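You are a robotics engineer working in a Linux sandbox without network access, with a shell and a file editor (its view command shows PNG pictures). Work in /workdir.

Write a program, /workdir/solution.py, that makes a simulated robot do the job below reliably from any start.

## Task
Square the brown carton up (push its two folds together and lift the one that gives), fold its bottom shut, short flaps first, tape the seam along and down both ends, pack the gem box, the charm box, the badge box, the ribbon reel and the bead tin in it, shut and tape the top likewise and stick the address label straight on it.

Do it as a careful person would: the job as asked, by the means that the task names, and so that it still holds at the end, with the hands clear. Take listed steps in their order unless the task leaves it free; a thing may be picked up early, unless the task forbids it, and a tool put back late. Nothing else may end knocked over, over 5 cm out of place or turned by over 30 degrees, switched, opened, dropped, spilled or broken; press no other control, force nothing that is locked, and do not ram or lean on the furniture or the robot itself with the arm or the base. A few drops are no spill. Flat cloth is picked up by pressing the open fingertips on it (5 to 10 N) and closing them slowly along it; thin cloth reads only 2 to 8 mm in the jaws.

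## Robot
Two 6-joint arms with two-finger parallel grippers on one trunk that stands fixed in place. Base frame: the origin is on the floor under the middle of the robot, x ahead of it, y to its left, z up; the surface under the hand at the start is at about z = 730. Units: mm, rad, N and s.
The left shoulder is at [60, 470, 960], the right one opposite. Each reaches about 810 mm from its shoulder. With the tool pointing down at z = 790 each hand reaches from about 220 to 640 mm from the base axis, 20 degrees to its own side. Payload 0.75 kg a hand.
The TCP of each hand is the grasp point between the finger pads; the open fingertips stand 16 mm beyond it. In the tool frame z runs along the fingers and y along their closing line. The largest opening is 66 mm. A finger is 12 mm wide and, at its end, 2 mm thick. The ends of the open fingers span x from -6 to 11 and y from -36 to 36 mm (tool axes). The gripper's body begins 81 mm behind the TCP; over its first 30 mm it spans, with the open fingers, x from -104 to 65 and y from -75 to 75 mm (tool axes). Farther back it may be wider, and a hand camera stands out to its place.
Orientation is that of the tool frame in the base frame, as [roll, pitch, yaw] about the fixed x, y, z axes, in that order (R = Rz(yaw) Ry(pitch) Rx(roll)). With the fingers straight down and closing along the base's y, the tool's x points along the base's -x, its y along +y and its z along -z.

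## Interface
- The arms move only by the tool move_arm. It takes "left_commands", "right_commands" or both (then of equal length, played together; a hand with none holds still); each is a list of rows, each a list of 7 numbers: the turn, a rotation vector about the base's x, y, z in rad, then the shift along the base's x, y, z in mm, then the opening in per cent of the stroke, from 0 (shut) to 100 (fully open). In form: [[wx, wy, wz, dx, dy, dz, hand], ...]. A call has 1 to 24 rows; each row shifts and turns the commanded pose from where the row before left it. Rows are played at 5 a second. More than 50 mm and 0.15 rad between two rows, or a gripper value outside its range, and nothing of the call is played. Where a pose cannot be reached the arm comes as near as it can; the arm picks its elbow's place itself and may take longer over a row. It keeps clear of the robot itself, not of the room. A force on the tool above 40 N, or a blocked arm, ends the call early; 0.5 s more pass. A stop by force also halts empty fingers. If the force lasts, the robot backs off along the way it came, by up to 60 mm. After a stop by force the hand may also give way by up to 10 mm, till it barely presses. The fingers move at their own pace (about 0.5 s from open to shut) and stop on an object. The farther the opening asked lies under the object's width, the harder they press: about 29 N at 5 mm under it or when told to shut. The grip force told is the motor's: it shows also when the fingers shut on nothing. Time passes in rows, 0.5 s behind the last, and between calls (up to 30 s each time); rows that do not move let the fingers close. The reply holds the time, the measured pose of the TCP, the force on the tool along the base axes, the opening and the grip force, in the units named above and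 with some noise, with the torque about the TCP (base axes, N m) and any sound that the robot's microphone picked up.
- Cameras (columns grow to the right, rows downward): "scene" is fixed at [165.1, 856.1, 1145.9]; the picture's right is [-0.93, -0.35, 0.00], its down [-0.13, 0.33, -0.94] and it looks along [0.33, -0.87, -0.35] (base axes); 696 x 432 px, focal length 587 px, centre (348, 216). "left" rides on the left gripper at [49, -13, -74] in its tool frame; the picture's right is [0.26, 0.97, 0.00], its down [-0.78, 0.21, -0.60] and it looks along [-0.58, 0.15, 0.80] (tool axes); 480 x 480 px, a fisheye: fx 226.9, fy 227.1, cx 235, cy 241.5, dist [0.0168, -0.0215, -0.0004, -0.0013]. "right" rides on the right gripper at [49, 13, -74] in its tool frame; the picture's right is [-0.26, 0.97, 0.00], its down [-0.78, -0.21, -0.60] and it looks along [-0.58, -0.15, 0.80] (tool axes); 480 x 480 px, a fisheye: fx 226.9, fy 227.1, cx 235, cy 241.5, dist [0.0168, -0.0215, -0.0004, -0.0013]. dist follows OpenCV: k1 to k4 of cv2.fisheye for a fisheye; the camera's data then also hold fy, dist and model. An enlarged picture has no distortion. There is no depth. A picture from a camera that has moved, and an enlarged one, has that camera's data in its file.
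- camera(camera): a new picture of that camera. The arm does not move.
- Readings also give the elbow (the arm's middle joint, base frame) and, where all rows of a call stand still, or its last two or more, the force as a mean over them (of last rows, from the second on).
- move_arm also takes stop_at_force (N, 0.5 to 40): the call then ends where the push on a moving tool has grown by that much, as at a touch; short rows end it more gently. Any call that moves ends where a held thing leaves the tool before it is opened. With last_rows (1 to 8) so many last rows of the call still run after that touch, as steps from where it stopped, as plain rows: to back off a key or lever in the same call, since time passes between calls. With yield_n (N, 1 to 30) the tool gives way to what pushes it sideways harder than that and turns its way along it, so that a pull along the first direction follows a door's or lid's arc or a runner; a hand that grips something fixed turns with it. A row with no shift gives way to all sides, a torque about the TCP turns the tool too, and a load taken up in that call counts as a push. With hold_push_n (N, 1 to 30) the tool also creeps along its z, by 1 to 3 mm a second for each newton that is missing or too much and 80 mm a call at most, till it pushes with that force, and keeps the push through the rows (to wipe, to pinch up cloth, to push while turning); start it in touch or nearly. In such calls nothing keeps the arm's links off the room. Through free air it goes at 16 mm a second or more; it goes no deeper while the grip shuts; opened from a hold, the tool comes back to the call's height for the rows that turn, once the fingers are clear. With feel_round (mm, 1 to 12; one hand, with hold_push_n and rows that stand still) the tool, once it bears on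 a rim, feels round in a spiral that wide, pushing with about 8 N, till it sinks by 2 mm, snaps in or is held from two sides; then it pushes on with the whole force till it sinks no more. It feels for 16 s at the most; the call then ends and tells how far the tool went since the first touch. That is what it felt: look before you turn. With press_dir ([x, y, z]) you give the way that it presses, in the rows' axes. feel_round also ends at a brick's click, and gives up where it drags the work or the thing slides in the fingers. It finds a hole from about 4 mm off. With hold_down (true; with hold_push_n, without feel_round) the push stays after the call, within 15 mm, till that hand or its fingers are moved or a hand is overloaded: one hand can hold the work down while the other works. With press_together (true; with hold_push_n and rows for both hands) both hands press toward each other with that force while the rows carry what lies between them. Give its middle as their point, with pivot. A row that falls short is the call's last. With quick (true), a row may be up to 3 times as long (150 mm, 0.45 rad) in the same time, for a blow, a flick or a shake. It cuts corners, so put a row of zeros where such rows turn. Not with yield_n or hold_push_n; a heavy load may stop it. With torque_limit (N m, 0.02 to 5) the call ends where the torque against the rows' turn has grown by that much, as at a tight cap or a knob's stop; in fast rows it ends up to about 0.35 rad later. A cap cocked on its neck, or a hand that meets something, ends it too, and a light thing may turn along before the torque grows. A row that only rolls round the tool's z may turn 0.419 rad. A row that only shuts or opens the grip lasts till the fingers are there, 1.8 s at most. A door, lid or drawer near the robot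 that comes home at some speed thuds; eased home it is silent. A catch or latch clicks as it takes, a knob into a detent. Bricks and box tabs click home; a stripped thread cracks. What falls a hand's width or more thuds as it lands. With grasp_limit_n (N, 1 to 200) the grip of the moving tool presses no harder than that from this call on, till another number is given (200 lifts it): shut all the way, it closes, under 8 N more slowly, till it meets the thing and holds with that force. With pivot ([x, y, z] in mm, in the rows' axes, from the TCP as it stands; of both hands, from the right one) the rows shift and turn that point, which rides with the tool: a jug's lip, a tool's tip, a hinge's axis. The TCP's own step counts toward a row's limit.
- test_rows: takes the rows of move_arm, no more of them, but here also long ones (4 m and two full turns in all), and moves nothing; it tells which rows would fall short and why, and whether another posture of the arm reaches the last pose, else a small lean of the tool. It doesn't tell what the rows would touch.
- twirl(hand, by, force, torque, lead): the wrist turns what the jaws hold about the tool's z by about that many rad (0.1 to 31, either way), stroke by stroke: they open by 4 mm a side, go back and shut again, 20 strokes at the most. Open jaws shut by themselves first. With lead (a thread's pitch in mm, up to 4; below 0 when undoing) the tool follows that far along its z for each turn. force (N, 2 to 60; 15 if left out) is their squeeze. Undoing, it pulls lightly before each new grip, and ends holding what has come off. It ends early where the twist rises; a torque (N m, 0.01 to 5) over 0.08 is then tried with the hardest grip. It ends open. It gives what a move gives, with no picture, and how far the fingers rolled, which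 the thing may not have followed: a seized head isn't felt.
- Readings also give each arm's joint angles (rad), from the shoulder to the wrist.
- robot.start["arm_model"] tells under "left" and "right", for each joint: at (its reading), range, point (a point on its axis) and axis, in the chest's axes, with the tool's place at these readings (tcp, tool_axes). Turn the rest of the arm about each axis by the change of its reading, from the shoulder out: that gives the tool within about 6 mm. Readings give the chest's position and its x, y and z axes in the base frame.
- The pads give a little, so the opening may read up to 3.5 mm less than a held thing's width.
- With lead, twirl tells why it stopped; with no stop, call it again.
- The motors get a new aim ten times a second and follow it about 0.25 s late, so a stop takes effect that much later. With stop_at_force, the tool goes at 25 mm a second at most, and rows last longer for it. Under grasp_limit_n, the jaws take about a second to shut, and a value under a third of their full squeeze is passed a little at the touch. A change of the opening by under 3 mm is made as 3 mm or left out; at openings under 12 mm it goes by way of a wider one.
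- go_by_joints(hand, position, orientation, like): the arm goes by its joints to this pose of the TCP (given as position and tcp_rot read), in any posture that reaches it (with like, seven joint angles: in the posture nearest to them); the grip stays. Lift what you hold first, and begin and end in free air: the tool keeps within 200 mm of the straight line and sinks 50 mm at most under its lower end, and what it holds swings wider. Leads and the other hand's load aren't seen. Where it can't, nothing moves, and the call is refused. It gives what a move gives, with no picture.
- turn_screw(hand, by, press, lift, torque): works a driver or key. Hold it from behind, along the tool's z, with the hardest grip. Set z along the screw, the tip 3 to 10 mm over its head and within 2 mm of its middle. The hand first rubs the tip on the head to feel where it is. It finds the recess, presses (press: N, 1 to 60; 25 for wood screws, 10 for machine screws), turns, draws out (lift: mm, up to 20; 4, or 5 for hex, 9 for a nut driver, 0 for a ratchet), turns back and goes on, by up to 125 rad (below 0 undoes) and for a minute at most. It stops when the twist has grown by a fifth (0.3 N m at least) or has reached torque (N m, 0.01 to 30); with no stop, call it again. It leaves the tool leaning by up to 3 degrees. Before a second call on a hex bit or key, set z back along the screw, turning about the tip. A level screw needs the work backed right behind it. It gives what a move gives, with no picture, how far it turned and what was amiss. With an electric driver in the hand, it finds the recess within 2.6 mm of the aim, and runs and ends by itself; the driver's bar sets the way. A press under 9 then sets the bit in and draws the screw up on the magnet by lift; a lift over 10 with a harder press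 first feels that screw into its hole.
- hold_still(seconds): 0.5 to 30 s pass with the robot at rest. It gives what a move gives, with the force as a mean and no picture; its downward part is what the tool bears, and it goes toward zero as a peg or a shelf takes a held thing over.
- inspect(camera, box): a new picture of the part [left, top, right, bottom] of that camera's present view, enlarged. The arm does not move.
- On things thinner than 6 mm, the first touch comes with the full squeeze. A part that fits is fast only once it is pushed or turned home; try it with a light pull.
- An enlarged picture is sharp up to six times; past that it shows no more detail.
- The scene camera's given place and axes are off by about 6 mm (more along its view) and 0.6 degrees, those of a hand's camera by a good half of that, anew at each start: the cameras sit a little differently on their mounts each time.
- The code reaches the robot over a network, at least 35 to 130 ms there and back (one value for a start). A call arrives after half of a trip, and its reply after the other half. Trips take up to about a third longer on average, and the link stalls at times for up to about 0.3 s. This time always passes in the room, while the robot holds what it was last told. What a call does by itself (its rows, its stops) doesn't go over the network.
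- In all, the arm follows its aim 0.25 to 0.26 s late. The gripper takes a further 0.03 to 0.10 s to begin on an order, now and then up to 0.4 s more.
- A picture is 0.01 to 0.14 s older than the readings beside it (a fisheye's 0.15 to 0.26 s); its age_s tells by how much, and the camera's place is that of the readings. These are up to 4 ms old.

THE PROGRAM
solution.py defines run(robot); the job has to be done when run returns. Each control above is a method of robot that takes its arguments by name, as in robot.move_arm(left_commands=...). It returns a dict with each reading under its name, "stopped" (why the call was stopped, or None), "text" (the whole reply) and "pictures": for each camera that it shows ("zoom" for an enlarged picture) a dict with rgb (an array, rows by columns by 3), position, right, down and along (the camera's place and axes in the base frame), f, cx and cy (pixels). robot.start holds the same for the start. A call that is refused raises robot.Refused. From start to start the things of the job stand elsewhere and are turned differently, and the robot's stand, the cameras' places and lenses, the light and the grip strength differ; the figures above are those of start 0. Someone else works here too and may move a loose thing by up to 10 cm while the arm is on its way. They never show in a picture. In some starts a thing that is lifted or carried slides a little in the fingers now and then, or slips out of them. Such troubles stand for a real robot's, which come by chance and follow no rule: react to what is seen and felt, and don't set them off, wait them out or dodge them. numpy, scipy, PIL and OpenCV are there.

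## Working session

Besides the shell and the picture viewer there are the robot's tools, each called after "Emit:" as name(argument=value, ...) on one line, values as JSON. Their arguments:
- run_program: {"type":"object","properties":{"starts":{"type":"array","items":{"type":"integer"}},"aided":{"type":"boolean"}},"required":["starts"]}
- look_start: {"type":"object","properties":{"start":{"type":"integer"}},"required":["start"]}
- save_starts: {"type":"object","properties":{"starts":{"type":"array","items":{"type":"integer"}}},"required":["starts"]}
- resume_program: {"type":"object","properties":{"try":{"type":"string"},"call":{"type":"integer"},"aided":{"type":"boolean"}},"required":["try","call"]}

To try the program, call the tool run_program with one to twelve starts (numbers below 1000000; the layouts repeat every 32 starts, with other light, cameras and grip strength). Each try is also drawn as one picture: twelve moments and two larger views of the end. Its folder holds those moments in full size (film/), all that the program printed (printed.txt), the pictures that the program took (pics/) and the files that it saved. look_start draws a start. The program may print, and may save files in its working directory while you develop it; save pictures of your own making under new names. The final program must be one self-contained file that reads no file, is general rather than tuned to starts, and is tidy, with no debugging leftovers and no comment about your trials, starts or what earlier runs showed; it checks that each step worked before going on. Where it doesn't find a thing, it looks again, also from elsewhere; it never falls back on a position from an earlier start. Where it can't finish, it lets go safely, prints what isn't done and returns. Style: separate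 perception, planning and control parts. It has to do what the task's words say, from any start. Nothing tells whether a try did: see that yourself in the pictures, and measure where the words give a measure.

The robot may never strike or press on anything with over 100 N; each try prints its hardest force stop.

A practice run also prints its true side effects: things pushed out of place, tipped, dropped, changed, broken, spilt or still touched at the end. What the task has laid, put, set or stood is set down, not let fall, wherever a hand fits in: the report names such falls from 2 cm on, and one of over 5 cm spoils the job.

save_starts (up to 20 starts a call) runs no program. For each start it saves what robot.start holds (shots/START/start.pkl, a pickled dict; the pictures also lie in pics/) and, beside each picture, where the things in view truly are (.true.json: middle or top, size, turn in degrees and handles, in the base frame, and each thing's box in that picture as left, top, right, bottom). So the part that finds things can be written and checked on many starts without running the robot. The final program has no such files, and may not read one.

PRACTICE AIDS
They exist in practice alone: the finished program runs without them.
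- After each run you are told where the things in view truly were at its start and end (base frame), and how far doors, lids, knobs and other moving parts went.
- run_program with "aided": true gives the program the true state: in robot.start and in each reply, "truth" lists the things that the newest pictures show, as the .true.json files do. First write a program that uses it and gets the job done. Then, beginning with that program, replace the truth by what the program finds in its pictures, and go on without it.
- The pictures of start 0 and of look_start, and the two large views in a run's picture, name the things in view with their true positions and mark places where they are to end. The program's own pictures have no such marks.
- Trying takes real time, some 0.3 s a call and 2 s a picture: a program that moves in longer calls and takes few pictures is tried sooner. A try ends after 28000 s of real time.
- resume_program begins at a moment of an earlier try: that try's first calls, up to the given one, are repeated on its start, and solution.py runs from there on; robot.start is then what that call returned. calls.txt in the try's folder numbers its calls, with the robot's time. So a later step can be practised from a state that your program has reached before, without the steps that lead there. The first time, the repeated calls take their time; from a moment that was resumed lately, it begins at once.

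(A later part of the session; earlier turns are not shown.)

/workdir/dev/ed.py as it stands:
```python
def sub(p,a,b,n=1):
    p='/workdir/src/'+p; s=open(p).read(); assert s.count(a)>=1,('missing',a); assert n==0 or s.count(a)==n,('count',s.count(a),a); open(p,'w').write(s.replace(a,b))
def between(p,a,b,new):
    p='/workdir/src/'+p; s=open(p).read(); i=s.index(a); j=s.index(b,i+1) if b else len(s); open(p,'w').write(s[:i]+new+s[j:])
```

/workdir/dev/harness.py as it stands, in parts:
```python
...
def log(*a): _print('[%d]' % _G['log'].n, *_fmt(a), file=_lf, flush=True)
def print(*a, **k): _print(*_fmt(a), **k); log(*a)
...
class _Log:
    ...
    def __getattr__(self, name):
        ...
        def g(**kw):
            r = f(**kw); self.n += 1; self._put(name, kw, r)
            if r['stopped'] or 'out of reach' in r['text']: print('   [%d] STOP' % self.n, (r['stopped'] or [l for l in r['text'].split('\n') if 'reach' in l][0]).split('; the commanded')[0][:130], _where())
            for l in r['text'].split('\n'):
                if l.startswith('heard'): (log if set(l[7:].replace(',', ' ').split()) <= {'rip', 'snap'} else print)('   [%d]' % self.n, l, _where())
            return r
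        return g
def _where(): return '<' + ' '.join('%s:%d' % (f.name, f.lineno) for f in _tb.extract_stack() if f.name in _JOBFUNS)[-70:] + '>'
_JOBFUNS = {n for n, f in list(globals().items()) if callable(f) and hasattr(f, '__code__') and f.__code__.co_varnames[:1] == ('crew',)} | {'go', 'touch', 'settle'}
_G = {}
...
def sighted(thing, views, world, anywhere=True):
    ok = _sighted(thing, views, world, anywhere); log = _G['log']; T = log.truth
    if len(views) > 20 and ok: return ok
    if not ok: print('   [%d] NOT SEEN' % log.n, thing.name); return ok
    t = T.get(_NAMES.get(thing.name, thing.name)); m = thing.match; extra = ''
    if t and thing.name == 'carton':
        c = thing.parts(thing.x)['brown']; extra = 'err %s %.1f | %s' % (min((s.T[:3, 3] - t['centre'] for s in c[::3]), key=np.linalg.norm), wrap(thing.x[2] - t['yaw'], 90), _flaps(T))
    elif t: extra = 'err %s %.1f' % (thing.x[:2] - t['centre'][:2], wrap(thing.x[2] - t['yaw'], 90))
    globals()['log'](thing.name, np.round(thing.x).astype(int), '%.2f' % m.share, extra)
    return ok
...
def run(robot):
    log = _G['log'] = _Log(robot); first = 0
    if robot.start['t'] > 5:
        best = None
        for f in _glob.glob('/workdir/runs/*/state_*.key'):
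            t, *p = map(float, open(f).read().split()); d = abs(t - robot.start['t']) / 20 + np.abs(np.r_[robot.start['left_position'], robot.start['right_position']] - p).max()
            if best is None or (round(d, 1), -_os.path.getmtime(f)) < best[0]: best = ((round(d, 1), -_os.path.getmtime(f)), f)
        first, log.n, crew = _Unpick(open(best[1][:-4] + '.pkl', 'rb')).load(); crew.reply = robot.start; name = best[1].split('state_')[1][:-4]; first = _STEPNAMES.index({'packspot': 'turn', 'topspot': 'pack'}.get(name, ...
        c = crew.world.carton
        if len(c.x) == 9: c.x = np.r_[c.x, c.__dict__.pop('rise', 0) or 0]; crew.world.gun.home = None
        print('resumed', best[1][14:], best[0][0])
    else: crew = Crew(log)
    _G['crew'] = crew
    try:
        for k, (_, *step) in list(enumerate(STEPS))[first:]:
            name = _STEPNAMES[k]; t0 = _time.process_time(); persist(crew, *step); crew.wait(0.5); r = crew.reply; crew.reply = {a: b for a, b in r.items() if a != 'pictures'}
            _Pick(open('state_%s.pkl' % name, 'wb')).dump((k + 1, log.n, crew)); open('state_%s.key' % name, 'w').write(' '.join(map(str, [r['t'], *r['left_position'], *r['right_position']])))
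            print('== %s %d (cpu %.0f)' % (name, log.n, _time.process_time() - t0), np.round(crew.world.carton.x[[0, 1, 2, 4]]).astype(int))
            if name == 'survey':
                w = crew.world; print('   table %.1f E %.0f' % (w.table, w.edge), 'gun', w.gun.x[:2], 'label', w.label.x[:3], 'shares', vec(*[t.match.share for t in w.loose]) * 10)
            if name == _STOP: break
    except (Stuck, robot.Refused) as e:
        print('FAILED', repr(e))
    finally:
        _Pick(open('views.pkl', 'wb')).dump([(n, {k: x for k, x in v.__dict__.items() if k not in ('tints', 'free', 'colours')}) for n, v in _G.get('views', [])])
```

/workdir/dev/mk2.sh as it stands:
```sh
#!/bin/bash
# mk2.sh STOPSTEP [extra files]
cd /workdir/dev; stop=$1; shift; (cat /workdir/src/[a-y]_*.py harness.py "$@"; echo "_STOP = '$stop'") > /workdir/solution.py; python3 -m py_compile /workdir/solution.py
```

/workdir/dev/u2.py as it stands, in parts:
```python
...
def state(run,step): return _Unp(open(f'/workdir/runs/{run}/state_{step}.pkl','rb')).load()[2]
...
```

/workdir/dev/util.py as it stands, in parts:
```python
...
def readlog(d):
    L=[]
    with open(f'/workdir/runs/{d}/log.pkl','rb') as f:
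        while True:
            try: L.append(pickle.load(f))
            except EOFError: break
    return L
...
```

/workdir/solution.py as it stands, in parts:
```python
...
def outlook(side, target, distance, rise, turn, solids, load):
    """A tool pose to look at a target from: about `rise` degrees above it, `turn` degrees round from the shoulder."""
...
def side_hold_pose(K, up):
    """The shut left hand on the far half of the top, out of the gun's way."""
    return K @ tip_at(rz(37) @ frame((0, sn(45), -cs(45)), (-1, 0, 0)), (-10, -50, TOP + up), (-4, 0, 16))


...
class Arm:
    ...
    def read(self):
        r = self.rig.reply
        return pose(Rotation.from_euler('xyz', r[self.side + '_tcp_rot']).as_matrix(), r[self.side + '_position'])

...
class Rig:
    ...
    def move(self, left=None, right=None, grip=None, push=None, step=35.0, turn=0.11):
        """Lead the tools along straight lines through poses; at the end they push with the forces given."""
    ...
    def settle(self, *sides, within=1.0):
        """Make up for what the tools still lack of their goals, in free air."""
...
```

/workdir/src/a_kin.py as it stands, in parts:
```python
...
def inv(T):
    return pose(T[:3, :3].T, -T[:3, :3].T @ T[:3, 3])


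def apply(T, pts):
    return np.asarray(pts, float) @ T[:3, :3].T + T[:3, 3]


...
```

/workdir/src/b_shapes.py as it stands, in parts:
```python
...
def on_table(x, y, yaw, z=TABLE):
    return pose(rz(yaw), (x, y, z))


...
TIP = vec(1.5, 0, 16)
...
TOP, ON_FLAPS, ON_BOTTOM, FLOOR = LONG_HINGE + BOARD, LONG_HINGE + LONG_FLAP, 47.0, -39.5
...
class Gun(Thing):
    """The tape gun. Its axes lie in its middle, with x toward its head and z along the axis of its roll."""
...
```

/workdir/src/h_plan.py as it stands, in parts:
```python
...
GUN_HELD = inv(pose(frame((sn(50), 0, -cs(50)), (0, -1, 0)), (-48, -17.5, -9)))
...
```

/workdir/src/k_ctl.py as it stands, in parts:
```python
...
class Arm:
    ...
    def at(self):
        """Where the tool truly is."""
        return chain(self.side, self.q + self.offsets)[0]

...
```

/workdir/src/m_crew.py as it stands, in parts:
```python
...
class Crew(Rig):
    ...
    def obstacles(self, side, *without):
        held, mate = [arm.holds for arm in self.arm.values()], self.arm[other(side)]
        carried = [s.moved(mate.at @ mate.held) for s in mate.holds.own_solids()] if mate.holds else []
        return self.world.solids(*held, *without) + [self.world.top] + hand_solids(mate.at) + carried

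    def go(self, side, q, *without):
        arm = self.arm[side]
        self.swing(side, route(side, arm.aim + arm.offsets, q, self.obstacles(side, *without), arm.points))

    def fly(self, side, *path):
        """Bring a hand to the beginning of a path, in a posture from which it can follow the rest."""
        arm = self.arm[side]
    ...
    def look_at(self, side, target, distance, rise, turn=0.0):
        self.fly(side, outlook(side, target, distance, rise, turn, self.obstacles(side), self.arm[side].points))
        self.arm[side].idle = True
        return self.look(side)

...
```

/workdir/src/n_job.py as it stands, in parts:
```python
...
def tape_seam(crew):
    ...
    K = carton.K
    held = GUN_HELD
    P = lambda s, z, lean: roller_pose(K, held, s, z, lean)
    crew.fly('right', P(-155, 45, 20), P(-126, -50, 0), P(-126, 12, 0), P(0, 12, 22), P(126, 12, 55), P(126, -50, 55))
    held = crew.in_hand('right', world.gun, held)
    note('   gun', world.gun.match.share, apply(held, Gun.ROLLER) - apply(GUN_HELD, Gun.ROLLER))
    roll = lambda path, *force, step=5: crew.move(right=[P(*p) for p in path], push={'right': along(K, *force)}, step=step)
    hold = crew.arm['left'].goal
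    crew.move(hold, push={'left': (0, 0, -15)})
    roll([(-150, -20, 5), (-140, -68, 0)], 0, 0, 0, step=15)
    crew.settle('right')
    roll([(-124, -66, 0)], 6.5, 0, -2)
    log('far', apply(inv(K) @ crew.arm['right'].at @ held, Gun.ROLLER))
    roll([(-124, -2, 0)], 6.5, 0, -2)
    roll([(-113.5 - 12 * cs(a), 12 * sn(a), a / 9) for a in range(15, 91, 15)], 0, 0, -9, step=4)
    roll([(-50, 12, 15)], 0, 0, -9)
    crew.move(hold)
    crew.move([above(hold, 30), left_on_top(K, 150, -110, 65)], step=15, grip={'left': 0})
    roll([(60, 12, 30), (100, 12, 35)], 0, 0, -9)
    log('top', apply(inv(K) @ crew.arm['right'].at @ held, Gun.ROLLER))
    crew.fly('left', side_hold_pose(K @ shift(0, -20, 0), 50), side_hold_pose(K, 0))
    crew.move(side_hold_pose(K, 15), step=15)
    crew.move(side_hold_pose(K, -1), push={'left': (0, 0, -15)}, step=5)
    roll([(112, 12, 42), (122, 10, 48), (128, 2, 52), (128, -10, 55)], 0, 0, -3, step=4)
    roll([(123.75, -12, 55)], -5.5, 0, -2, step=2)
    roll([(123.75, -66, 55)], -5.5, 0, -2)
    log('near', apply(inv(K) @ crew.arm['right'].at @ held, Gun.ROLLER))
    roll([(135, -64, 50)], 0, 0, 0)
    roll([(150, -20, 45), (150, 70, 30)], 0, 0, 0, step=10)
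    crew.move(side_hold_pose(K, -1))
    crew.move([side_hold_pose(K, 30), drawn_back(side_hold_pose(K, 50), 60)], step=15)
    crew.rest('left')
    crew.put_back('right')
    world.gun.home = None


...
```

View /tmp/a.png

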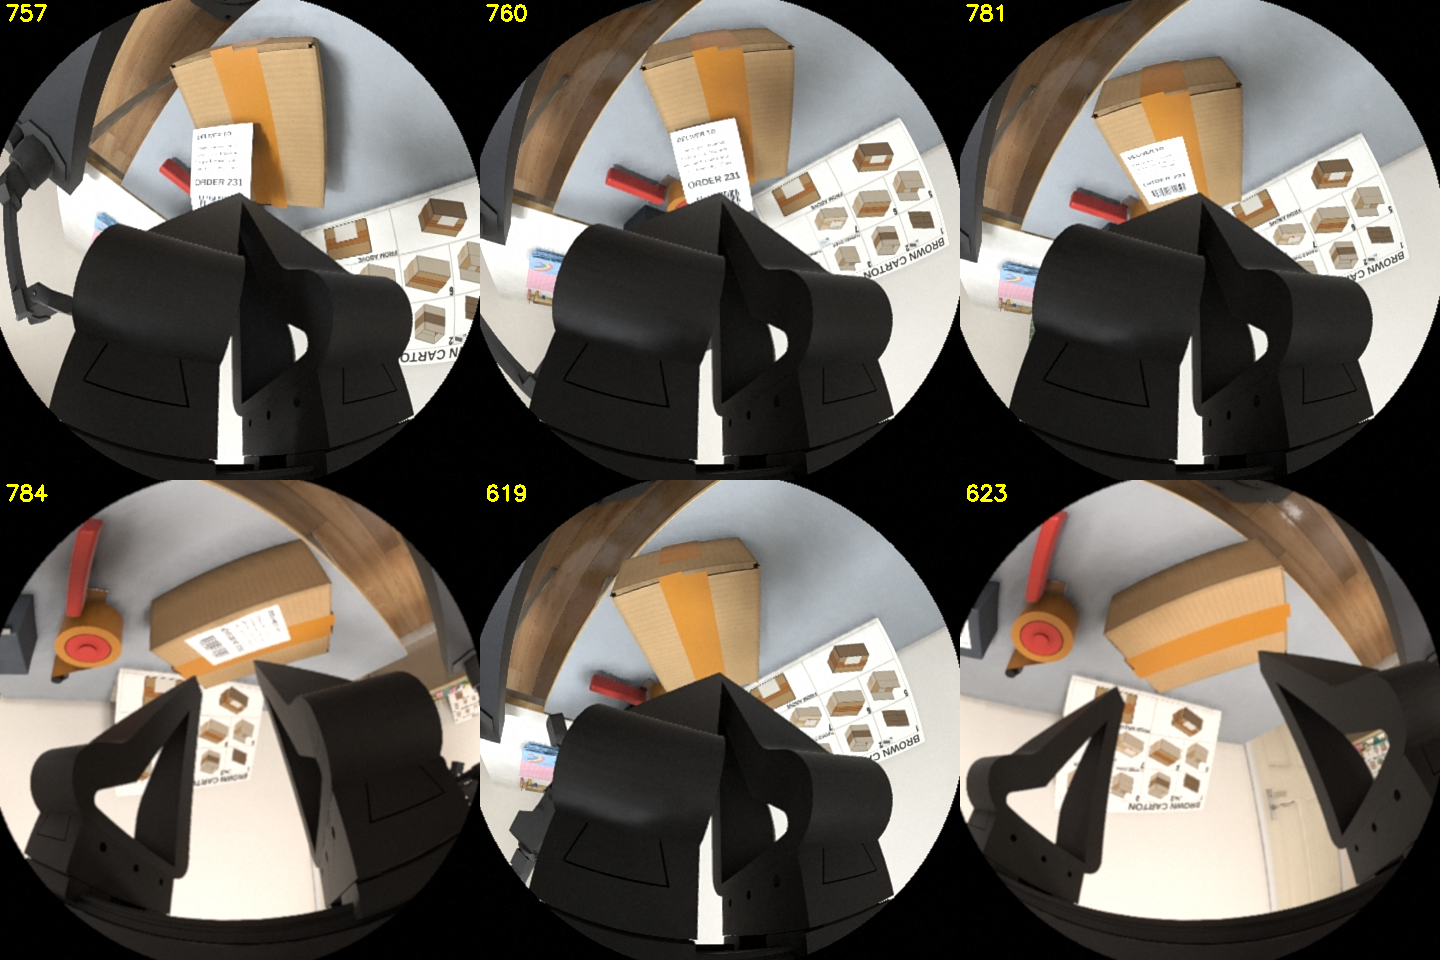

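```bash
cd /workdir/dev; python3 - <<'E'
from u2 import *
c=state('087_start1','tape2'); arm=c.arm
for x,rg in (((419,-63,146),(587,608)),((427,-70,147),(685,706))):
  K=on_table(*x,728.5+47)
  for n,name,kw,d in readlog('087_start1'):
    if rg[0]<=n<=rg[1] and name!='camera':
        c.reply=d; G=inv(K)@arm['right'].at@GUN_HELD
        print(n,''.join(k[0] for k in kw),np.round(apply(G,Gun.ROLLER)+(0,0,-TOP)),'lean %.0f'%math.degrees(math.atan2(-G[0,0],-G[2,0])),'F',np.round(np.array(d['right_force'])@K[:3,:3]),'L',np.round(apply(inv(K)@arm['left'].at,TIP)),np.round(np.array(d['left_force'])@K[:3,:3]),[l[6:] for l in d['text'].split('\n') if l.startswith('heard')])
E
```

```text
587 r [-138.    9.  -71.] lean -0 F [ 4.  9. -4.] L [58. -3. 51.] [ 2. -3. 16.] []
588 r [-139.    3.  -68.] lean -0 F [ 6.  6. -4.] L [57. -3. 52.] [ 3. -3. 17.] []
589 r [-110.    5.  -69.] lean 0 F [-13. -13.  -6.] L [58. -3. 52.] [ 3. -3. 16.] [' rip']
590 r [-108.    6.   -9.] lean -0 F [ -5.  -0. -11.] L [58. -3. 52.] [ 3. -2. 17.] [' rip, snap, rip, rip']
591 r [-115.   17.   -2.] lean 9 F [ -9. -15.  -2.] L [57. -3. 52.] [ 2. -2. 16.] []
592 r [-54.  10.   8.] lean 15 F [ -4. -11.   2.] L [57. -3. 51.] [ 2. -2. 17.] [' rip, rip']
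593 l [-54.  11.   8.] lean 15 F [ -4. -10.   2.] L [57. -3. 52.] [ 6. -5.  7.] []
594 l [-53.  11.   8.] lean 15 F [ -3. -10.   2.] L [ 149. -110.  111.] [-8.  5. -1.] []
595 r [29.  9.  7.] lean 26 F [-3.  6.  2.] L [ 151. -111.  111.] [-7.  4. -3.] [' rip, rip, rip']
596 r [96. 10.  7.] lean 35 F [-5. 10.  0.] L [ 151. -111.  111.] [-5.  4. -2.] [' rip, rip, rip']
597 l [96. 10.  7.] lean 35 F [-5.  8.  0.] L [  21. -156.  249.] [ 9. -3.  0.] []
598 hplo [97.  9.  7.] lean 35 F [-5.  8.  0.] L [ 53. -34. 250.] [-7.  2.  1.] []
599 l [97.  9.  7.] lean 35 F [-4.  8.  2.] L [ -8. -76.  94.] [13. -2.  3.] []
600 l [97.  9.  7.] lean 35 F [-4.  7.  2.] L [ -7. -54.  61.] [-1.  0.  4.] []
601 l [98.  9.  7.] lean 35 F [-4.  6.  1.] L [ -6. -55.  51.] [18. -6. 24.] [' rip']
602 r [130.  11.  -9.] lean 51 F [-10.  11.  -4.] L [ -6. -55.  51.] [11. -5. 25.] []
603 r [130.   9. -18.] lean 54 F [-10.  13.  -3.] L [ -6. -55.  51.] [11. -5. 24.] []
604 r [111.   9. -19.] lean 54 F [ 7. -6. -9.] L [ -7. -55.  51.] [12. -4. 24.] []
605 r [110.   8. -70.] lean 54 F [ 5. -1.  1.] L [ -7. -55.  51.] [13. -4. 23.] [' snap, rip']
606 r [132.   5. -69.] lean 50 F [ 10. -14.  -9.] L [ -7. -55.  51.] [12. -3. 23.] [' rip']
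607 r [150.   5.  66.] lean 30 F [  1.  -1. -10.] L [ -7. -55.  51.] [11. -3. 24.] [' snap']
608 l [150.   5.  67.] lean 30 F [ 2. -2. -9.] L [ -9. -54.  52.] [13. -3.  8.] []
685 r [-140.    7.  -68.] lean 0 F [ 6.  7. -3.] L [64.  4. 51.] [ 9. -5. 19.] []
686 r [-142.    5.  -69.] lean 0 F [ -8. -12.  -3.] L [63.  4. 51.] [ 8. -4. 20.] []
687 r [-110.    6.  -74.] lean 0 F [-14. -15.  -5.] L [64.  4. 51.] [ 9. -5. 19.] [' rip']
688 r [-108.    7.  -12.] lean 0 F [ -7.  -1. -10.] L [64.  4. 51.] [ 9. -5. 20.] [' rip, snap, rip, rip']
689 r [-115.   20.   -8.] lean 10 F [ -9. -15.  -3.] L [63.  4. 51.] [ 7. -4. 20.] []
690 r [-52.  12.   7.] lean 15 F [ -4. -10.   2.] L [63.  4. 51.] [ 7. -5. 20.] [' rip, rip']
691 l [-52.  13.   7.] lean 15 F [ -5. -11.   2.] L [63.  4. 52.] [ 8. -5.  8.] []
692 l [-51.  13.   7.] lean 15 F [-4. -7.  1.] L [ 150. -109.  110.] [-7.  6. -2.] []
693 r [27. 11.  7.] lean 27 F [-3.  9.  0.] L [ 151. -109.  110.] [-6.  3. -2.] [' rip, rip, rip, rip']
694 r [96. 10.  7.] lean 36 F [-6.  9.  0.] L [ 151. -110.  111.] [-4.  4. -2.] [' rip, rip, rip']
695 l [97. 10.  7.] lean 36 F [-5.  8.  1.] L [  53. -157.  385.] [ 9. -2. -1.] []
696 hplo [97. 10.  7.] lean 36 F [-5.  8.  1.] L [ 86. -35. 398.] [-6.  3. -2.] []
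697 l [97.  9.  7.] lean 36 F [-5.  6.  1.] L [ -6. -74.  94.] [13. -2.  2.] []
698 l [97.  9.  7.] lean 36 F [-4.  6.  2.] L [ -6. -54.  59.] [ 5. -1.  3.] []
699 l [98.  9.  7.] lean 36 F [-4.  5.  1.] L [ -6. -55.  51.] [ 4. -4. 25.] []
700 r [131.   9.  -7.] lean 52 F [-8. 10. -4.] L [ -6. -55.  51.] [10. -4. 23.] [' rip']
701 r [129.   8. -16.] lean 54 F [-10.  12.  -2.] L [ -6. -55.  51.] [ 9. -5. 22.] []
702 r [113.   8. -18.] lean 55 F [ 13. -13.  -8.] L [ -6. -55.  51.] [ 8. -3. 22.] []
703 r [113.   7. -69.] lean 54 F [ 5. -0.  0.] L [ -6. -55.  51.] [ 8. -4. 23.] [' rip']
704 r [131.   5. -67.] lean 50 F [  8. -13. -10.] L [ -6. -55.  51.] [ 8. -5. 23.] []
705 r [150.   4.  67.] lean 31 F [  2.  -2. -11.] L [ -6. -55.  51.] [ 7. -4. 22.] [' snap']
706 l [150.   5.  67.] lean 30 F [  2.  -2. -10.] L [ -8. -52.  52.] [11. -3.  8.] []
```

```bash
cd /workdir/dev; python3 - <<'E'
from ed import *
sub('m_crew.py', '''        self.fly(side, outlook(side, target, distance, rise, turn, self.obstacles(side), self.arm[side].points))
        self.arm[side].idle = True
''', '''        arm = self.arm[side]
        arm.grip = arm.grip if arm.holds else 100.0
        self.fly(side, outlook(side, target, distance, rise, turn, self.obstacles(side), arm.points))
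        arm.idle = True
''')
between('n_job.py', "    crew.move(hold, push={'left': (0, 0, -15)})", "    roll([(-113.5 - 12", '''    crew.move(hold, push={'left': (0, 0, -17)})
    roll([(-150, -20, 5), (-140, -50, 0)], 0, 0, 0, step=15)
    crew.settle('right')
    roll([(-124, -48, 0)], 7.5, 0, -1)
    log('far', apply(inv(K) @ crew.arm['right'].at @ held, Gun.ROLLER))
    roll([(-124, 0, 0)], 7.5, 0, -1)
''')
between('n_job.py', "    roll([(123.75, -12, 55)], -5.5", "    crew.move(side_hold_pose(K, -1))\n", '''    roll([(124, -10, 55)], -8, 0, 0, step=2)
    roll([(124, -48, 55)], -8, 0, 0)
    log('near', apply(inv(K) @ crew.arm['right'].at @ held, Gun.ROLLER))
    roll([(124, -15, 55), (124, -48, 55)], -8, 0, 0)
    roll([(135, -48, 50)], 0, 0, 0)
    roll([(150, -20, 45), (150, 70, 30)], 0, 0, 0, step=10)
''')
s=open('harness.py').read()
s=s.replace("if not ok: print('   [%d] NOT SEEN' % log.n, thing.name); return ok","if not ok: globals()['log']('NOT SEEN', thing.name); return ok")
s=s.replace("if f.name in _JOBFUNS)[-70:]","if f.name in _JOBFUNS and f.name != 'persist')[-70:]")
s=s.replace("(log if set(l[7:].replace(',', ' ').split()) <= {'rip', 'snap'} else print)('   [%d]' % self.n, l, _where())","(log if set(l[7:].replace(',', ' ').split()) <= {'rip', 'snap'} else print)('   [%d]' % self.n, l, _where()[-30:])")
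s=s.replace("    _G['crew'] = crew\n","    _G['crew'] = crew; open('src.py', 'w').write(open('solution.py').read()) if _os.path.exists('solution.py') else None\n")
open('harness.py','w').write(s)
E
./mk2.sh label
```

```text
(no output)
```

Emit:
run_program(starts=[0,2,3,20], aided=true)

```text
start 0: the program ran to its end; ended at 1340 s after 829 calls; force stops 0; side effects: none; picture: runs/088_start0/film.png
truly, at the start (base frame, mm): brown carton middle [394.0, 4.0, 732.0], turned -70.0 degrees; gem box middle [522.0, 226.0, 744.0], turned -125.0 degrees; brown carton inside top [357.0, -10.0, 808.0], turned -70.0 degrees; charm box middle [405.0, 206.0, 745.0], turned -165.0 degrees; badge box middle [530.0, 390.0, 742.0], turned 77.0 degrees; ribbon reel middle [418.0, 303.0, 744.0], turned 28.0 degrees; bead tin middle [630.0, 352.0, 743.0], turned -41.0 degrees; address label middle [528.0, -499.0, 805.0], turned -85.0 degrees; brown carton back bottom flap middle [366.0, -166.0, 741.0], turned to 0.0 degrees (shut 90.0, open 0.0); brown carton front bottom flap middle [315.0, -25.0, 732.0], turned to 0.0 degrees (shut 90.0, open 0.0); brown carton left bottom flap middle [307.0, 10.0, 738.0], turned to 0.0 degrees (shut 90.0, open 0.0); brown carton back wall middle [445.0, -138.0, 741.0], turned to 178.0 degrees (shut 90.0, open 0.0); brown carton left wall middle [383.0, 37.0, 738.0], turned to 2.0 degrees (shut 90.0, open 0.0); brown carton back top flap middle [524.0, -110.0, 741.0], turned to 0.0 degrees (shut 90.0, open 0.0); brown carton front top flap middle [473.0, 32.0, 732.0], turned to 0.0 degrees (shut 90.0, open 0.0); brown carton left top flap middle [458.0, 63.0, 738.0], turned to 0.0 degrees (shut 90.0, open 0.0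)
truly, at the end (base frame, mm): brown carton middle [383.0, -148.0, 777.0], turned 150.0 degrees; address label middle [412.0, -111.0, 825.0], turned 60.0 degrees; brown carton front top flap middle [402.0, -115.0, 823.0], turned to 90.3 degrees (shut 90.0, open 0.0); brown carton right top flap middle [358.0, -46.0, 819.0], turned to 90.0 degrees (shut 90.0, open 0.0); brown carton left top flap middle [486.0, -119.0, 819.0], turned to 90.0 degrees (shut 90.0, open 0.0); brown carton back top flap middle [442.0, -49.0, 823.0], turned to 90.2 degrees (shut 90.0, open 0.0); brown carton right wall middle [325.0, -26.0, 777.0], turned to 90.5 degrees (shut 90.0, open 0.0); brown carton back wall middle [461.0, -16.0, 777.0], turned to 89.5 degrees (shut 90.0, open 0.0); red tape gun middle [520.0, -331.0, 759.0], turned 1.0 degrees; label feeder middle [554.0, -497.0, 767.0], turned -85.0 degrees
truly, parts that move: brown carton back bottom flap turns from 90 (shut) to 0 (open) degrees: 0 at the start, -1.5 to 90.4 on the way, 90 at the end; brown carton front bottom flap turns from 90 (shut) to 0 (open) degrees: 0 at the start, -2.9 to 90.4 on the way, 90 at the end; brown carton left bottom flap turns from 90 (shut) to 0 (open) degrees: 0 at the start, 0 to 155.5 on the way, 89.7 at the end; brown carton back wall turns from 90 (shut) to 0 (open) degrees: 178 at the start, 47.9 to 178 on the way, 89.5 at the end; brown carton left wall turns from 90 (shut) to 0 (open) degrees: 2 at the start, 2 to 132.1 on the way, 90.5 at the end; brown carton back top flap turns from 90 (shut) to 0 (open) degrees: 0 at the start, -2.7 to 90.5 on the way, 90.2 at the end; brown carton front top flap turns from 90 (shut) to 0 (open) degrees: 0 at the start, -1.8 to 90.5 on the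 way, 90.3 at the end; brown carton left top flap turns from 90 (shut) to 0 (open) degrees: 0 at the start, 0 to 155.7 on the way, 90 at the end
== survey 79 (cpu 13) [399   6  20   2]
   table 732.2 E 295 gun [ 504.9 -327. ] label [ 533.9 -496.1    5.5] shares [ 8.4  9.1 10.   9.8  9.6  9.4  9.9  9.1]
== square 150 (cpu 4) [487  44   1  86]
spot [413 -60 144  48  69  23  31  23  33  41  52  66]
== stand 174 (cpu 3) [416 -58 145  82]
   [181] STOP stopped in row 3 (right hand): the held thing left the tool <shut_carton:2127 fold_short_flaps:1990>
   pinch [17.3, 18.6]
   near [ 1 -3] [ 1 -1] [-1  2] [0 1] [0.1 0.2 1.9]
   gun 0.88 [ 5.6 -2.  -0.3]
   tape 26 21 20 19 18 17 17 18 18 18 19 19 19 22 22 22 10 12 12 12 13
   tape 26 21 20 19 18 17 19 19 19 18 19 19 19 22 22 22 10 14 13 14 13
   near [-3  0] [ 0 -3] [ 2 -7] [-1  2] [ 1.5 -0.7  2.3]
   gun 0.72 [-5.5 -1.4  3.2]
   tape 22 21 21 19 17 17 17 18 18 19 19 19 19 22 22 22 22 11 11 11 12
   tape 22 21 21 19 17 17 19 19 19 19 19 19 19 22 22 22 22 13 12 13 12
== tape 388 (cpu 8) [416 -86 155  91]
turn [411. -41. 100.] -6.13
== turn 419 (cpu 4) [409 -39  70  91]
spot [372  30 153  22  40  22  15  66]
   in gem b 8 True [ 3.1  0.3 -1.3]
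   in charm 7 True [-3.2 -2.  -1. ]
   in badge 11 True [-3.6 -0.5 -1.7]
   [557] STOP stopped in row 13 (left hand): the held thing left the tool <pack:2214 pack_item:2194 go:1685>
   [557] heard: thud k:2214 pack_item:2194 go:1685>
the grip was lost; backing off
     at [557] pack_item:2194 fly:1696 go:1685 swing:1647
   in ribbo 6 True [-0.1 -0.1 -0.1]
   in bead  9 True [-0.   0.4  0.8]
== pack 638 (cpu 5) [374  32 153  88]
spot [425 -60 144  60  58  26  33  42  51  23  23  60]
   [667] STOP stopped in row 1 (right hand): the held thing left the tool <shut_carton:2127 fold_short_flaps:1990>
   pinch [17.8, 17.8]
   near [ 1 -2] [0 0] [-2  2] [-1  2] [ 0.1 -1.2  2.3]
   gun 0.89 [ 0.2 -2.1  2.2]
   tape 35 20 20 19 17 17 17 17 18 18 19 19 19 21 21 13 13
== tape2 773 (cpu 3) [419 -70 150  89]
label -10.0 25.0 1 20.38
   label [-1.4 -0.7  0.4 17.3] 0.77
   label on top [-5.9 30.1  0.2]
== label 829 (cpu 1) [425 -80 150  89]

start 2: the program ran to its end; ended at 1137 s after 667 calls; force stops 1, the hardest at 40 N; side effects: none; picture: runs/088_start2/film.png
truly, at the start (base frame, mm): brown carton middle [437.0, 45.0, 732.0], turned -86.0 degrees; gem box middle [398.0, 228.0, 744.0], turned -85.0 degrees; brown carton inside top [398.0, 42.0, 808.0], turned -86.0 degrees; charm box middle [423.0, 451.0, 745.0], turned 91.0 degrees; badge box middle [495.0, 272.0, 742.0], turned -82.0 degrees; ribbon reel middle [557.0, 412.0, 744.0], turned -83.0 degrees; bead tin middle [686.0, 324.0, 743.0], turned -31.0 degrees; address label middle [604.0, -438.0, 805.0], turned -82.0 degrees; brown carton back bottom flap middle [365.0, -111.0, 741.0], turned to 0.0 degrees (shut 90.0, open 0.0); brown carton front bottom flap middle [354.0, 39.0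, 732.0], turned to 0.0 degrees (shut 90.0, open 0.0); brown carton back wall middle [448.0, -105.0, 741.0], turned to 178.0 degrees (shut 90.0, open 0.0); brown carton left bottom flap middle [355.0, 74.0, 738.0], turned to 0.0 degrees (shut 90.0, open 0.0); brown carton right bottom flap middle [371.0, -146.0, 734.0], turned to -0.0 degrees (shut 90.0, open 0.0); brown carton left wall middle [435.0, 80.0, 738.0], turned to 2.0 degrees (shut 90.0, open 0.0); brown carton right wall middle [451.0, -140.0, 734.0], turned to 2.0 degrees (shut 90.0, open 0.0); brown carton back top flap middle [532.0, -99.0, 741.0], turned to 0.0 degrees (shut 90.0, open 0.0)
truly, at the end (base frame, mm): brown carton middle [485.0, 144.0, 851.0], turned -174.0 degrees; gem box middle [396.0, 240.0, 744.0], turned -84.0 degrees; brown carton inside top [493.0, 68.0, 891.0], turned -174.0 degrees; charm box middle [423.0, 451.0, 745.0], turned 91.0 degrees; badge box middle [495.0, 272.0, 742.0], turned -82.0 degrees; ribbon reel middle [557.0, 412.0, 744.0], turned -83.0 degrees; bead tin middle [686.0, 324.0, 743.0], turned -31.0 degrees; address label middle [604.0, -438.0, 805.0], turned -82.0 degrees; red tape gun middle [540.0, -282.0, 759.0], turned 1.0 degrees; label feeder middle [629.0, -434.0, 767.0], turned -82.0 degrees
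truly, parts that move: brown carton back bottom flap turns from 90 (shut) to 0 (open) degrees: 0 at the start, -3.3 to 90.4 on the way, 90.3 at the end; brown carton front bottom flap turns from 90 (shut) to 0 (open) degrees: 0 at the start, -2.3 to 90.4 on the way, 90.2 at the end; brown carton back wall turns from 90 (shut) to 0 (open) degrees: 178 at the start, 46.6 to 178 on the way, 87.6 at the end; brown carton left bottom flap turns from 90 (shut) to 0 (open) degrees: 0 at the start, -1.3 to 155.4 on the way, 90.1 at the end; brown carton right bottom flap turns from 90 (shut) to 0 (open) degrees: -0 at the start, -0 to 154.4 on the way, 90.2 at the end; brown carton left wall turns from 90 (shut) to 0 (open) degrees: 2 at the start, 2 to 92.8 on the way, 92.4 at the end; brown carton right wall turns from 90 (shut) to 0 (open) degrees: 2 at the start, 2 to 133.4 on the way, 92.4 at the end; brown carton back top flap turns from 90 (shut) to 0 (open) degrees: 0 at the start, -9.6 to 4.1 on the way, 1.4 at the end
== survey 79 (cpu 13) [440  45   4   2]
   table 731.1 E 293 gun [ 502.8 -280.7] label [ 607.8 -438.2    8.3] shares [9.8 9.5 9.8 8.5 8.5 8.9 9.2 9.9]
   [204] STOP stopped in row 6 (right hand): the force on the tool passed its limit at 40 N (the readings are from after the stop) <square_carton:1929 open_folds:1913>
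a move ended early; backing off
     at [204] square_carton:1929 open_folds:1913 move:1587
== square 302 (cpu 11) [489  60   3  88]
spot [413 -60 144  50  56  24  46  23  33  40  51  67]
== stand 322 (cpu 3) [415 -60 143  89]
   pinch [18.4, 18.4]
   near [ 2 -3] [ 2 -4] [ 2 -1] [0 2] [1.1 0.3 3. ]
   [385] STOP stopped in row 6 (right hand): the held thing left the tool <shut_carton:2130 tape_seam:2069 take_gun:2060>
the grip was lost; backing off
     at [385] take_gun:2060 move:1587
   gun 0.92 [-1.  -0.6  8.1]
   tape 22 12 10 10 10 10 10 9 10 10 10 10 10 10 10 10 10 14 14 14 14
   tape 22 12 10 10 10 10 10 10 10 10 10 10 10 10 10 10 10 15 15 15 14
   near [-3 -1] [ 0 -4] [ 3 -8] [0 2] [1.2 0.  2.7]
   gun 0.91 [ 5.4 -0.9 -4.6]
   [525] STOP stopped in row 6 (right hand): the arm was blocked (hand on the other arm) <shut_carton:2130 tape_seam:2090 go:1685>
a move ended early; backing off
     at [525] shut_carton:2130 tape_seam:2090 fly:1696 go:1685 swing:1647
   near [-4 -2] [-1 -5] [ 3 -9] [-1  2] [ 4.2 -1.2  3. ]
the carton is not where it was; backing off
     at [574] shut_carton:2130 tape_seam:2066 update:1782
   near [-6 -2] [-1 -6] [ 1 -8] [-2  2] [ 6.3 -1.4  2.5]
the carton is not where it was; backing off
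     at [615] shut_carton:2130 tape_seam:2066 update:1782
   near [-15  -1] [-9 -5] [-2 -9] [-3  2] [ 7.4 -3.6  2.6]
the carton is not where it was; backing off
     at [662] shut_carton:2130 tape_seam:2066 update:1782
FAILED Stuck('the carton is not where it was')

start 3: the program ran to its end; ended at 1242 s after 767 calls; force stops 0; side effects: none; picture: runs/088_start3/film.png
truly, at the start (base frame, mm): brown carton middle [384.0, 59.0, 732.0], turned -96.0 degrees; gem box middle [659.0, 331.0, 744.0], turned 94.0 degrees; brown carton inside top [345.0, 63.0, 808.0], turned -96.0 degrees; charm box middle [564.0, 140.0, 745.0], turned -97.0 degrees; badge box middle [390.0, 361.0, 742.0], turned 51.0 degrees; ribbon reel middle [526.0, 383.0, 744.0], turned -166.0 degrees; bead tin middle [419.0, 257.0, 743.0], turned -93.0 degrees; address label middle [586.0, -508.0, 805.0], turned -66.0 degrees; brown carton back wall middle [369.0, -91.0, 741.0], turned to 178.0 degrees (shut 90.0, open 0.0); brown carton back bottom flap middle [285.0, -82.0, 741.0], turned to 0.0 degrees (shut 90.0, open 0.0); brown carton front bottom flap middle [301.0, 67.0, 732.0], turned to 0.0 degrees (shut 90.0, open 0.0); brown carton back top flap middle [452.0, -99.0, 741.0], turned to 0.0 degrees (shut 90.0, open 0.0); brown carton left wall middle [388.0, 93.0, 738.0], turned to 2.0 degrees (shut 90.0, open 0.0); brown carton left bottom flap middle [308.0, 102.0, 738.0], turned to 0.0 degrees (shut 90.0, open 0.0); brown carton front top flap middle [468.0, 50.0, 732.0], turned to 0.0 degrees (shut 90.0, open 0.0); brown carton left top flap middle [467.0, 85.0, 738.0], turned to 0.0 degrees (shut 90.0, open 0.0)
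truly, at the end (base frame, mm): brown carton middle [495.0, -17.0, 777.0], turned -29.0 degrees; address label middle [443.0, -112.0, 826.0], turned 61.0 degrees; brown carton back top flap middle [434.0, -115.0, 823.0], turned to 90.3 degrees (shut 90.0, open 0.0); brown carton left top flap middle [390.0, -48.0, 819.0], turned to 90.0 degrees (shut 90.0, open 0.0); brown carton back wall middle [416.0, -148.0, 777.0], turned to 87.8 degrees (shut 90.0, open 0.0); brown carton left wall middle [358.0, -29.0, 777.0], turned to 92.2 degrees (shut 90.0, open 0.0); brown carton front top flap middle [477.0, -50.0, 823.0], turned to 90.2 degrees (shut 90.0, open 0.0); red tape gun middle [461.0, -338.0, 759.0], turned 0.0 degrees; carton leaflet middle [734.0, -6.0, 863.0], turned -95.0 degrees
truly, parts that move: brown carton back wall turns from 90 (shut) to 0 (open) degrees: 178 at the start, 46.1 to 178 on the way, 87.8 at the end; brown carton back bottom flap turns from 90 (shut) to 0 (open) degrees: 0 at the start, -3.4 to 90.4 on the way, 90 at the end; brown carton front bottom flap turns from 90 (shut) to 0 (open) degrees: 0 at the start, -8.6 to 90.5 on the way, 90 at the end; brown carton back top flap turns from 90 (shut) to 0 (open) degrees: 0 at the start, -2.2 to 90.5 on the way, 90.3 at the end; brown carton left wall turns from 90 (shut) to 0 (open) degrees: 2 at the start, 2 to 133.9 on the way, 92.2 at the end; brown carton left bottom flap turns from 90 (shut) to 0 (open) degrees: 0 at the start, -1.1 to 157.3 on the way, 89.7 at the end; brown carton front top flap turns from 90 (shut) to 0 (open) degrees: 0 at the start, 0 to 90.4 on the way, 90.2 at the end; brown carton left top flap turns from 90 (shut) to 0 (open) degrees: 0 at the start, 0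 to 154.4 on the way, 90 at the end
== survey 79 (cpu 14) [386  59  -5   2]
   table 729.1 E 241 gun [ 452.5 -330. ] label [ 591.2 -507.6   23.8] shares [9.5 8.8 9.8 8.7 9.3 8.6 9.2 8.4]
== square 171 (cpu 6) [501  19  -9  88]
spot [413 -60 144 102  50  25  41  24  34  40  50  67]
   [183] STOP left hand out of reach, approached as far as the arm can: row 1 (row 1: the arm can't take that pose from this posture; short by 0 <stand_for_shutting:1974 stand_at_best:1965 carry_carton:1951>
== stand 209 (cpu 4) [415 -59 144  87]
   pinch [18.5, 18.8]
   near [ 1 -3] [ 1 -2] [0 0] [0 2] [ 2.  -0.3  2.6]
   gun 0.97 [-10.9  -0.2   5.8]
   tape 21 21 20 19 18 17 17 17 18 18 18 18 19 21 21 21 21 11 12 12 13
   tape 24 21 20 19 18 18 18 18 18 18 18 18 19 21 21 21 21 14 14 15 14
== tape 326 (cpu 3) [421 -69 148  93]
turn [416. -24. 100.] 10.24
== turn 357 (cpu 5) [416 -21  69  88]
spot [408  45 129 112  59  24  23  51]
   in gem b 6 True [0.9 1.3 0.1]
   in charm 6 True [ 2.6 -2.4  0.5]
   in badge 7 True [-1.6 -0.1 -0.3]
   [494] STOP stopped in row 7 (left hand): the held thing left the tool <pack:2214 pack_item:2194 go:1685>
the grip was lost; backing off
     at [494] pack_item:2194 fly:1696 go:1685 swing:1647
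   in ribbo 8 True [-0.2  1.3 -0.3]
   in bead  9 True [-0.2 -0.7  1.9]
== pack 579 (cpu 5) [411  43 130  87]
spot [425 -60 144 114  40  24  41  43  52  22  23  59]
   [609] STOP stopped in row 2 (right hand): the held thing left the tool <shut_carton:2127 fold_short_flaps:1990>
   pinch [19.6, 17.4]
   near [ 2 -3] [ 1 -2] [0 1] [-1  2] [ 0.9 -1.2  2.3]
   gun 0.98 [-4.6 -0.6  2.2]
   tape 21 21 20 19 17 17 17 17 17 18 18 18 19 19 19 14 14
== tape2 715 (cpu 3) [440 -62 148  88]
label -30.0 25.0 1 26.47
   label [-3.2 -1.3 -0.2 13.2] 0.82
   label on top [-4.9 32.4  0.6]
== label 767 (cpu 1) [457 -81 151  88]

start 20: the program ran to its end; ended at 708 s after 384 calls; force stops 0; side effects: oc carton right is still touched; picture: runs/088_start20/film.png
truly, at the start (base frame, mm): brown carton middle [497.0, 153.0, 732.0], turned -90.0 degrees; gem box middle [492.0, 360.0, 744.0], turned -69.0 degrees; brown carton inside top [457.0, 154.0, 808.0], turned -90.0 degrees; charm box middle [395.0, 320.0, 745.0], turned 142.0 degrees; badge box middle [442.0, 476.0, 742.0], turned 62.0 degrees; ribbon reel middle [616.0, 470.0, 744.0], turned 37.0 degrees; bead tin middle [610.0, 353.0, 743.0], turned -42.0 degrees; address label middle [619.0, -338.0, 805.0], turned -115.0 degrees; brown carton back bottom flap middle [411.0, 4.0, 741.0], turned to 0.0 degrees (shut 90.0, open 0.0); brown carton right bottom flap middle [415.0, -31.0, 734.0], turned to -0.0 degrees (shut 90.0, open 0.0); brown carton back wall middle [495.0, 3.0, 741.0], turned to 178.0 degrees (shut 90.0, open 0.0); brown carton right wall middle [495.0, -32.0, 734.0], turned to 2.0 degrees (shut 90.0, open 0.0); brown carton front bottom flap middle [413.0, 154.0, 732.0],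 turned to 0.0 degrees (shut 90.0, open 0.0); brown carton left bottom flap middle [417.0, 189.0, 738.0], turned to 0.0 degrees (shut 90.0, open 0.0); brown carton left wall middle [497.0, 188.0, 738.0], turned to 2.0 degrees (shut 90.0, open 0.0); brown carton back top flap middle [579.0, 3.0, 741.0], turned to 0.0 degrees (shut 90.0, open 0.0)
truly, at the end (base frame, mm): brown carton middle [291.0, 150.0, 842.0], turned -177.0 degrees; gem box middle [492.0, 360.0, 744.0], turned -69.0 degrees; brown carton inside top [281.0, 73.0, 880.0], turned -177.0 degrees; badge box middle [442.0, 476.0, 742.0], turned 62.0 degrees; ribbon reel middle [616.0, 470.0, 744.0], turned 37.0 degrees; bead tin middle [610.0, 353.0, 743.0], turned -42.0 degrees; address label middle [619.0, -338.0, 805.0], turned -115.0 degrees; brown carton front bottom flap middle [264.0, 149.0, 921.0], turned to 0.7 degrees (shut 90.0, open 0.0); brown carton left bottom flap middle [346.0, 78.0, 921.0], turned to 64.0 degrees (shut 90.0, open 0.0); label feeder middle [643.0, -350.0, 767.0], turned -115.0 degrees; brown carton left wall middle [397.0, 78.0, 876.0], turned to 87.5 degrees (shut 90.0, open 0.0)
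truly, parts that move: brown carton back bottom flap turns from 90 (shut) to 0 (open) degrees: 0 at the start, -22.3 to 10.5 on the way, 0.8 at the end; brown carton right bottom flap turns from 90 (shut) to 0 (open) degrees: -0 at the start, -0.1 to 135.3 on the way, 71.1 at the end; brown carton back wall turns from 90 (shut) to 0 (open) degrees: 178 at the start, 47.5 to 178 on the way, 92.5 at the end; brown carton right wall turns from 90 (shut) to 0 (open) degrees: 2 at the start, 2 to 132.5 on the way, 87.5 at the end; brown carton front bottom flap turns from 90 (shut) to 0 (open) degrees: 0 at the start, -13.4 to 1.6 on the way, 0.7 at the end; brown carton left bottom flap turns from 90 (shut) to 0 (open) degrees: 0 at the start, 0 to 120.9 on the way, 64 at the end; brown carton left wall turns from 90 (shut) to 0 (open) degrees: 2 at the start, 2 to 132.5 on the way, 87.5 at the end; brown carton back top flap turns from 90 (shut) to 0 (open) degrees: 0 at the start, -11.6 to 0.3 on the way, -11.6 at the end
== survey 79 (cpu 13) [503 156   0   2]
   table 733.2 E 349 gun [ 556.5 -177.3] label [ 627.1 -335.4  -24.9] shares [8.7 9.5 9.4 8.5 6.6 9.5 9.5 9.6]
== square 169 (cpu 4) [496 151   6  85]
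spot [413 -30 150  -6  31  25  -4  45   1  51  62  89]
== stand 191 (cpu 5) [411 -28 149  88]
spot [413 -30 150  -6  31  24  -4  45   1  51  62  89]
   pinch [19.0, 18.0]
   near [ 9 -8] [ 16 -14] [ 19 -21] [12 -6] [-5.7 12.4 -5.4]
a long flap catches on the short ones; backing off
     at [219] shut_carton:2129 fold_long_flaps:2023
the carton is nowhere to be seen; backing off
     at [274] shut_carton:2125 find_carton:1775 find:1765 seek:1757
the carton is nowhere to be seen; backing off
     at [327] shut_carton:2125 find_carton:1775 find:1765 seek:1757
the carton is nowhere to be seen; backing off
     at [380] shut_carton:2125 find_carton:1775 find:1765 seek:1757
FAILED Stuck('the carton is nowhere to be seen')
```

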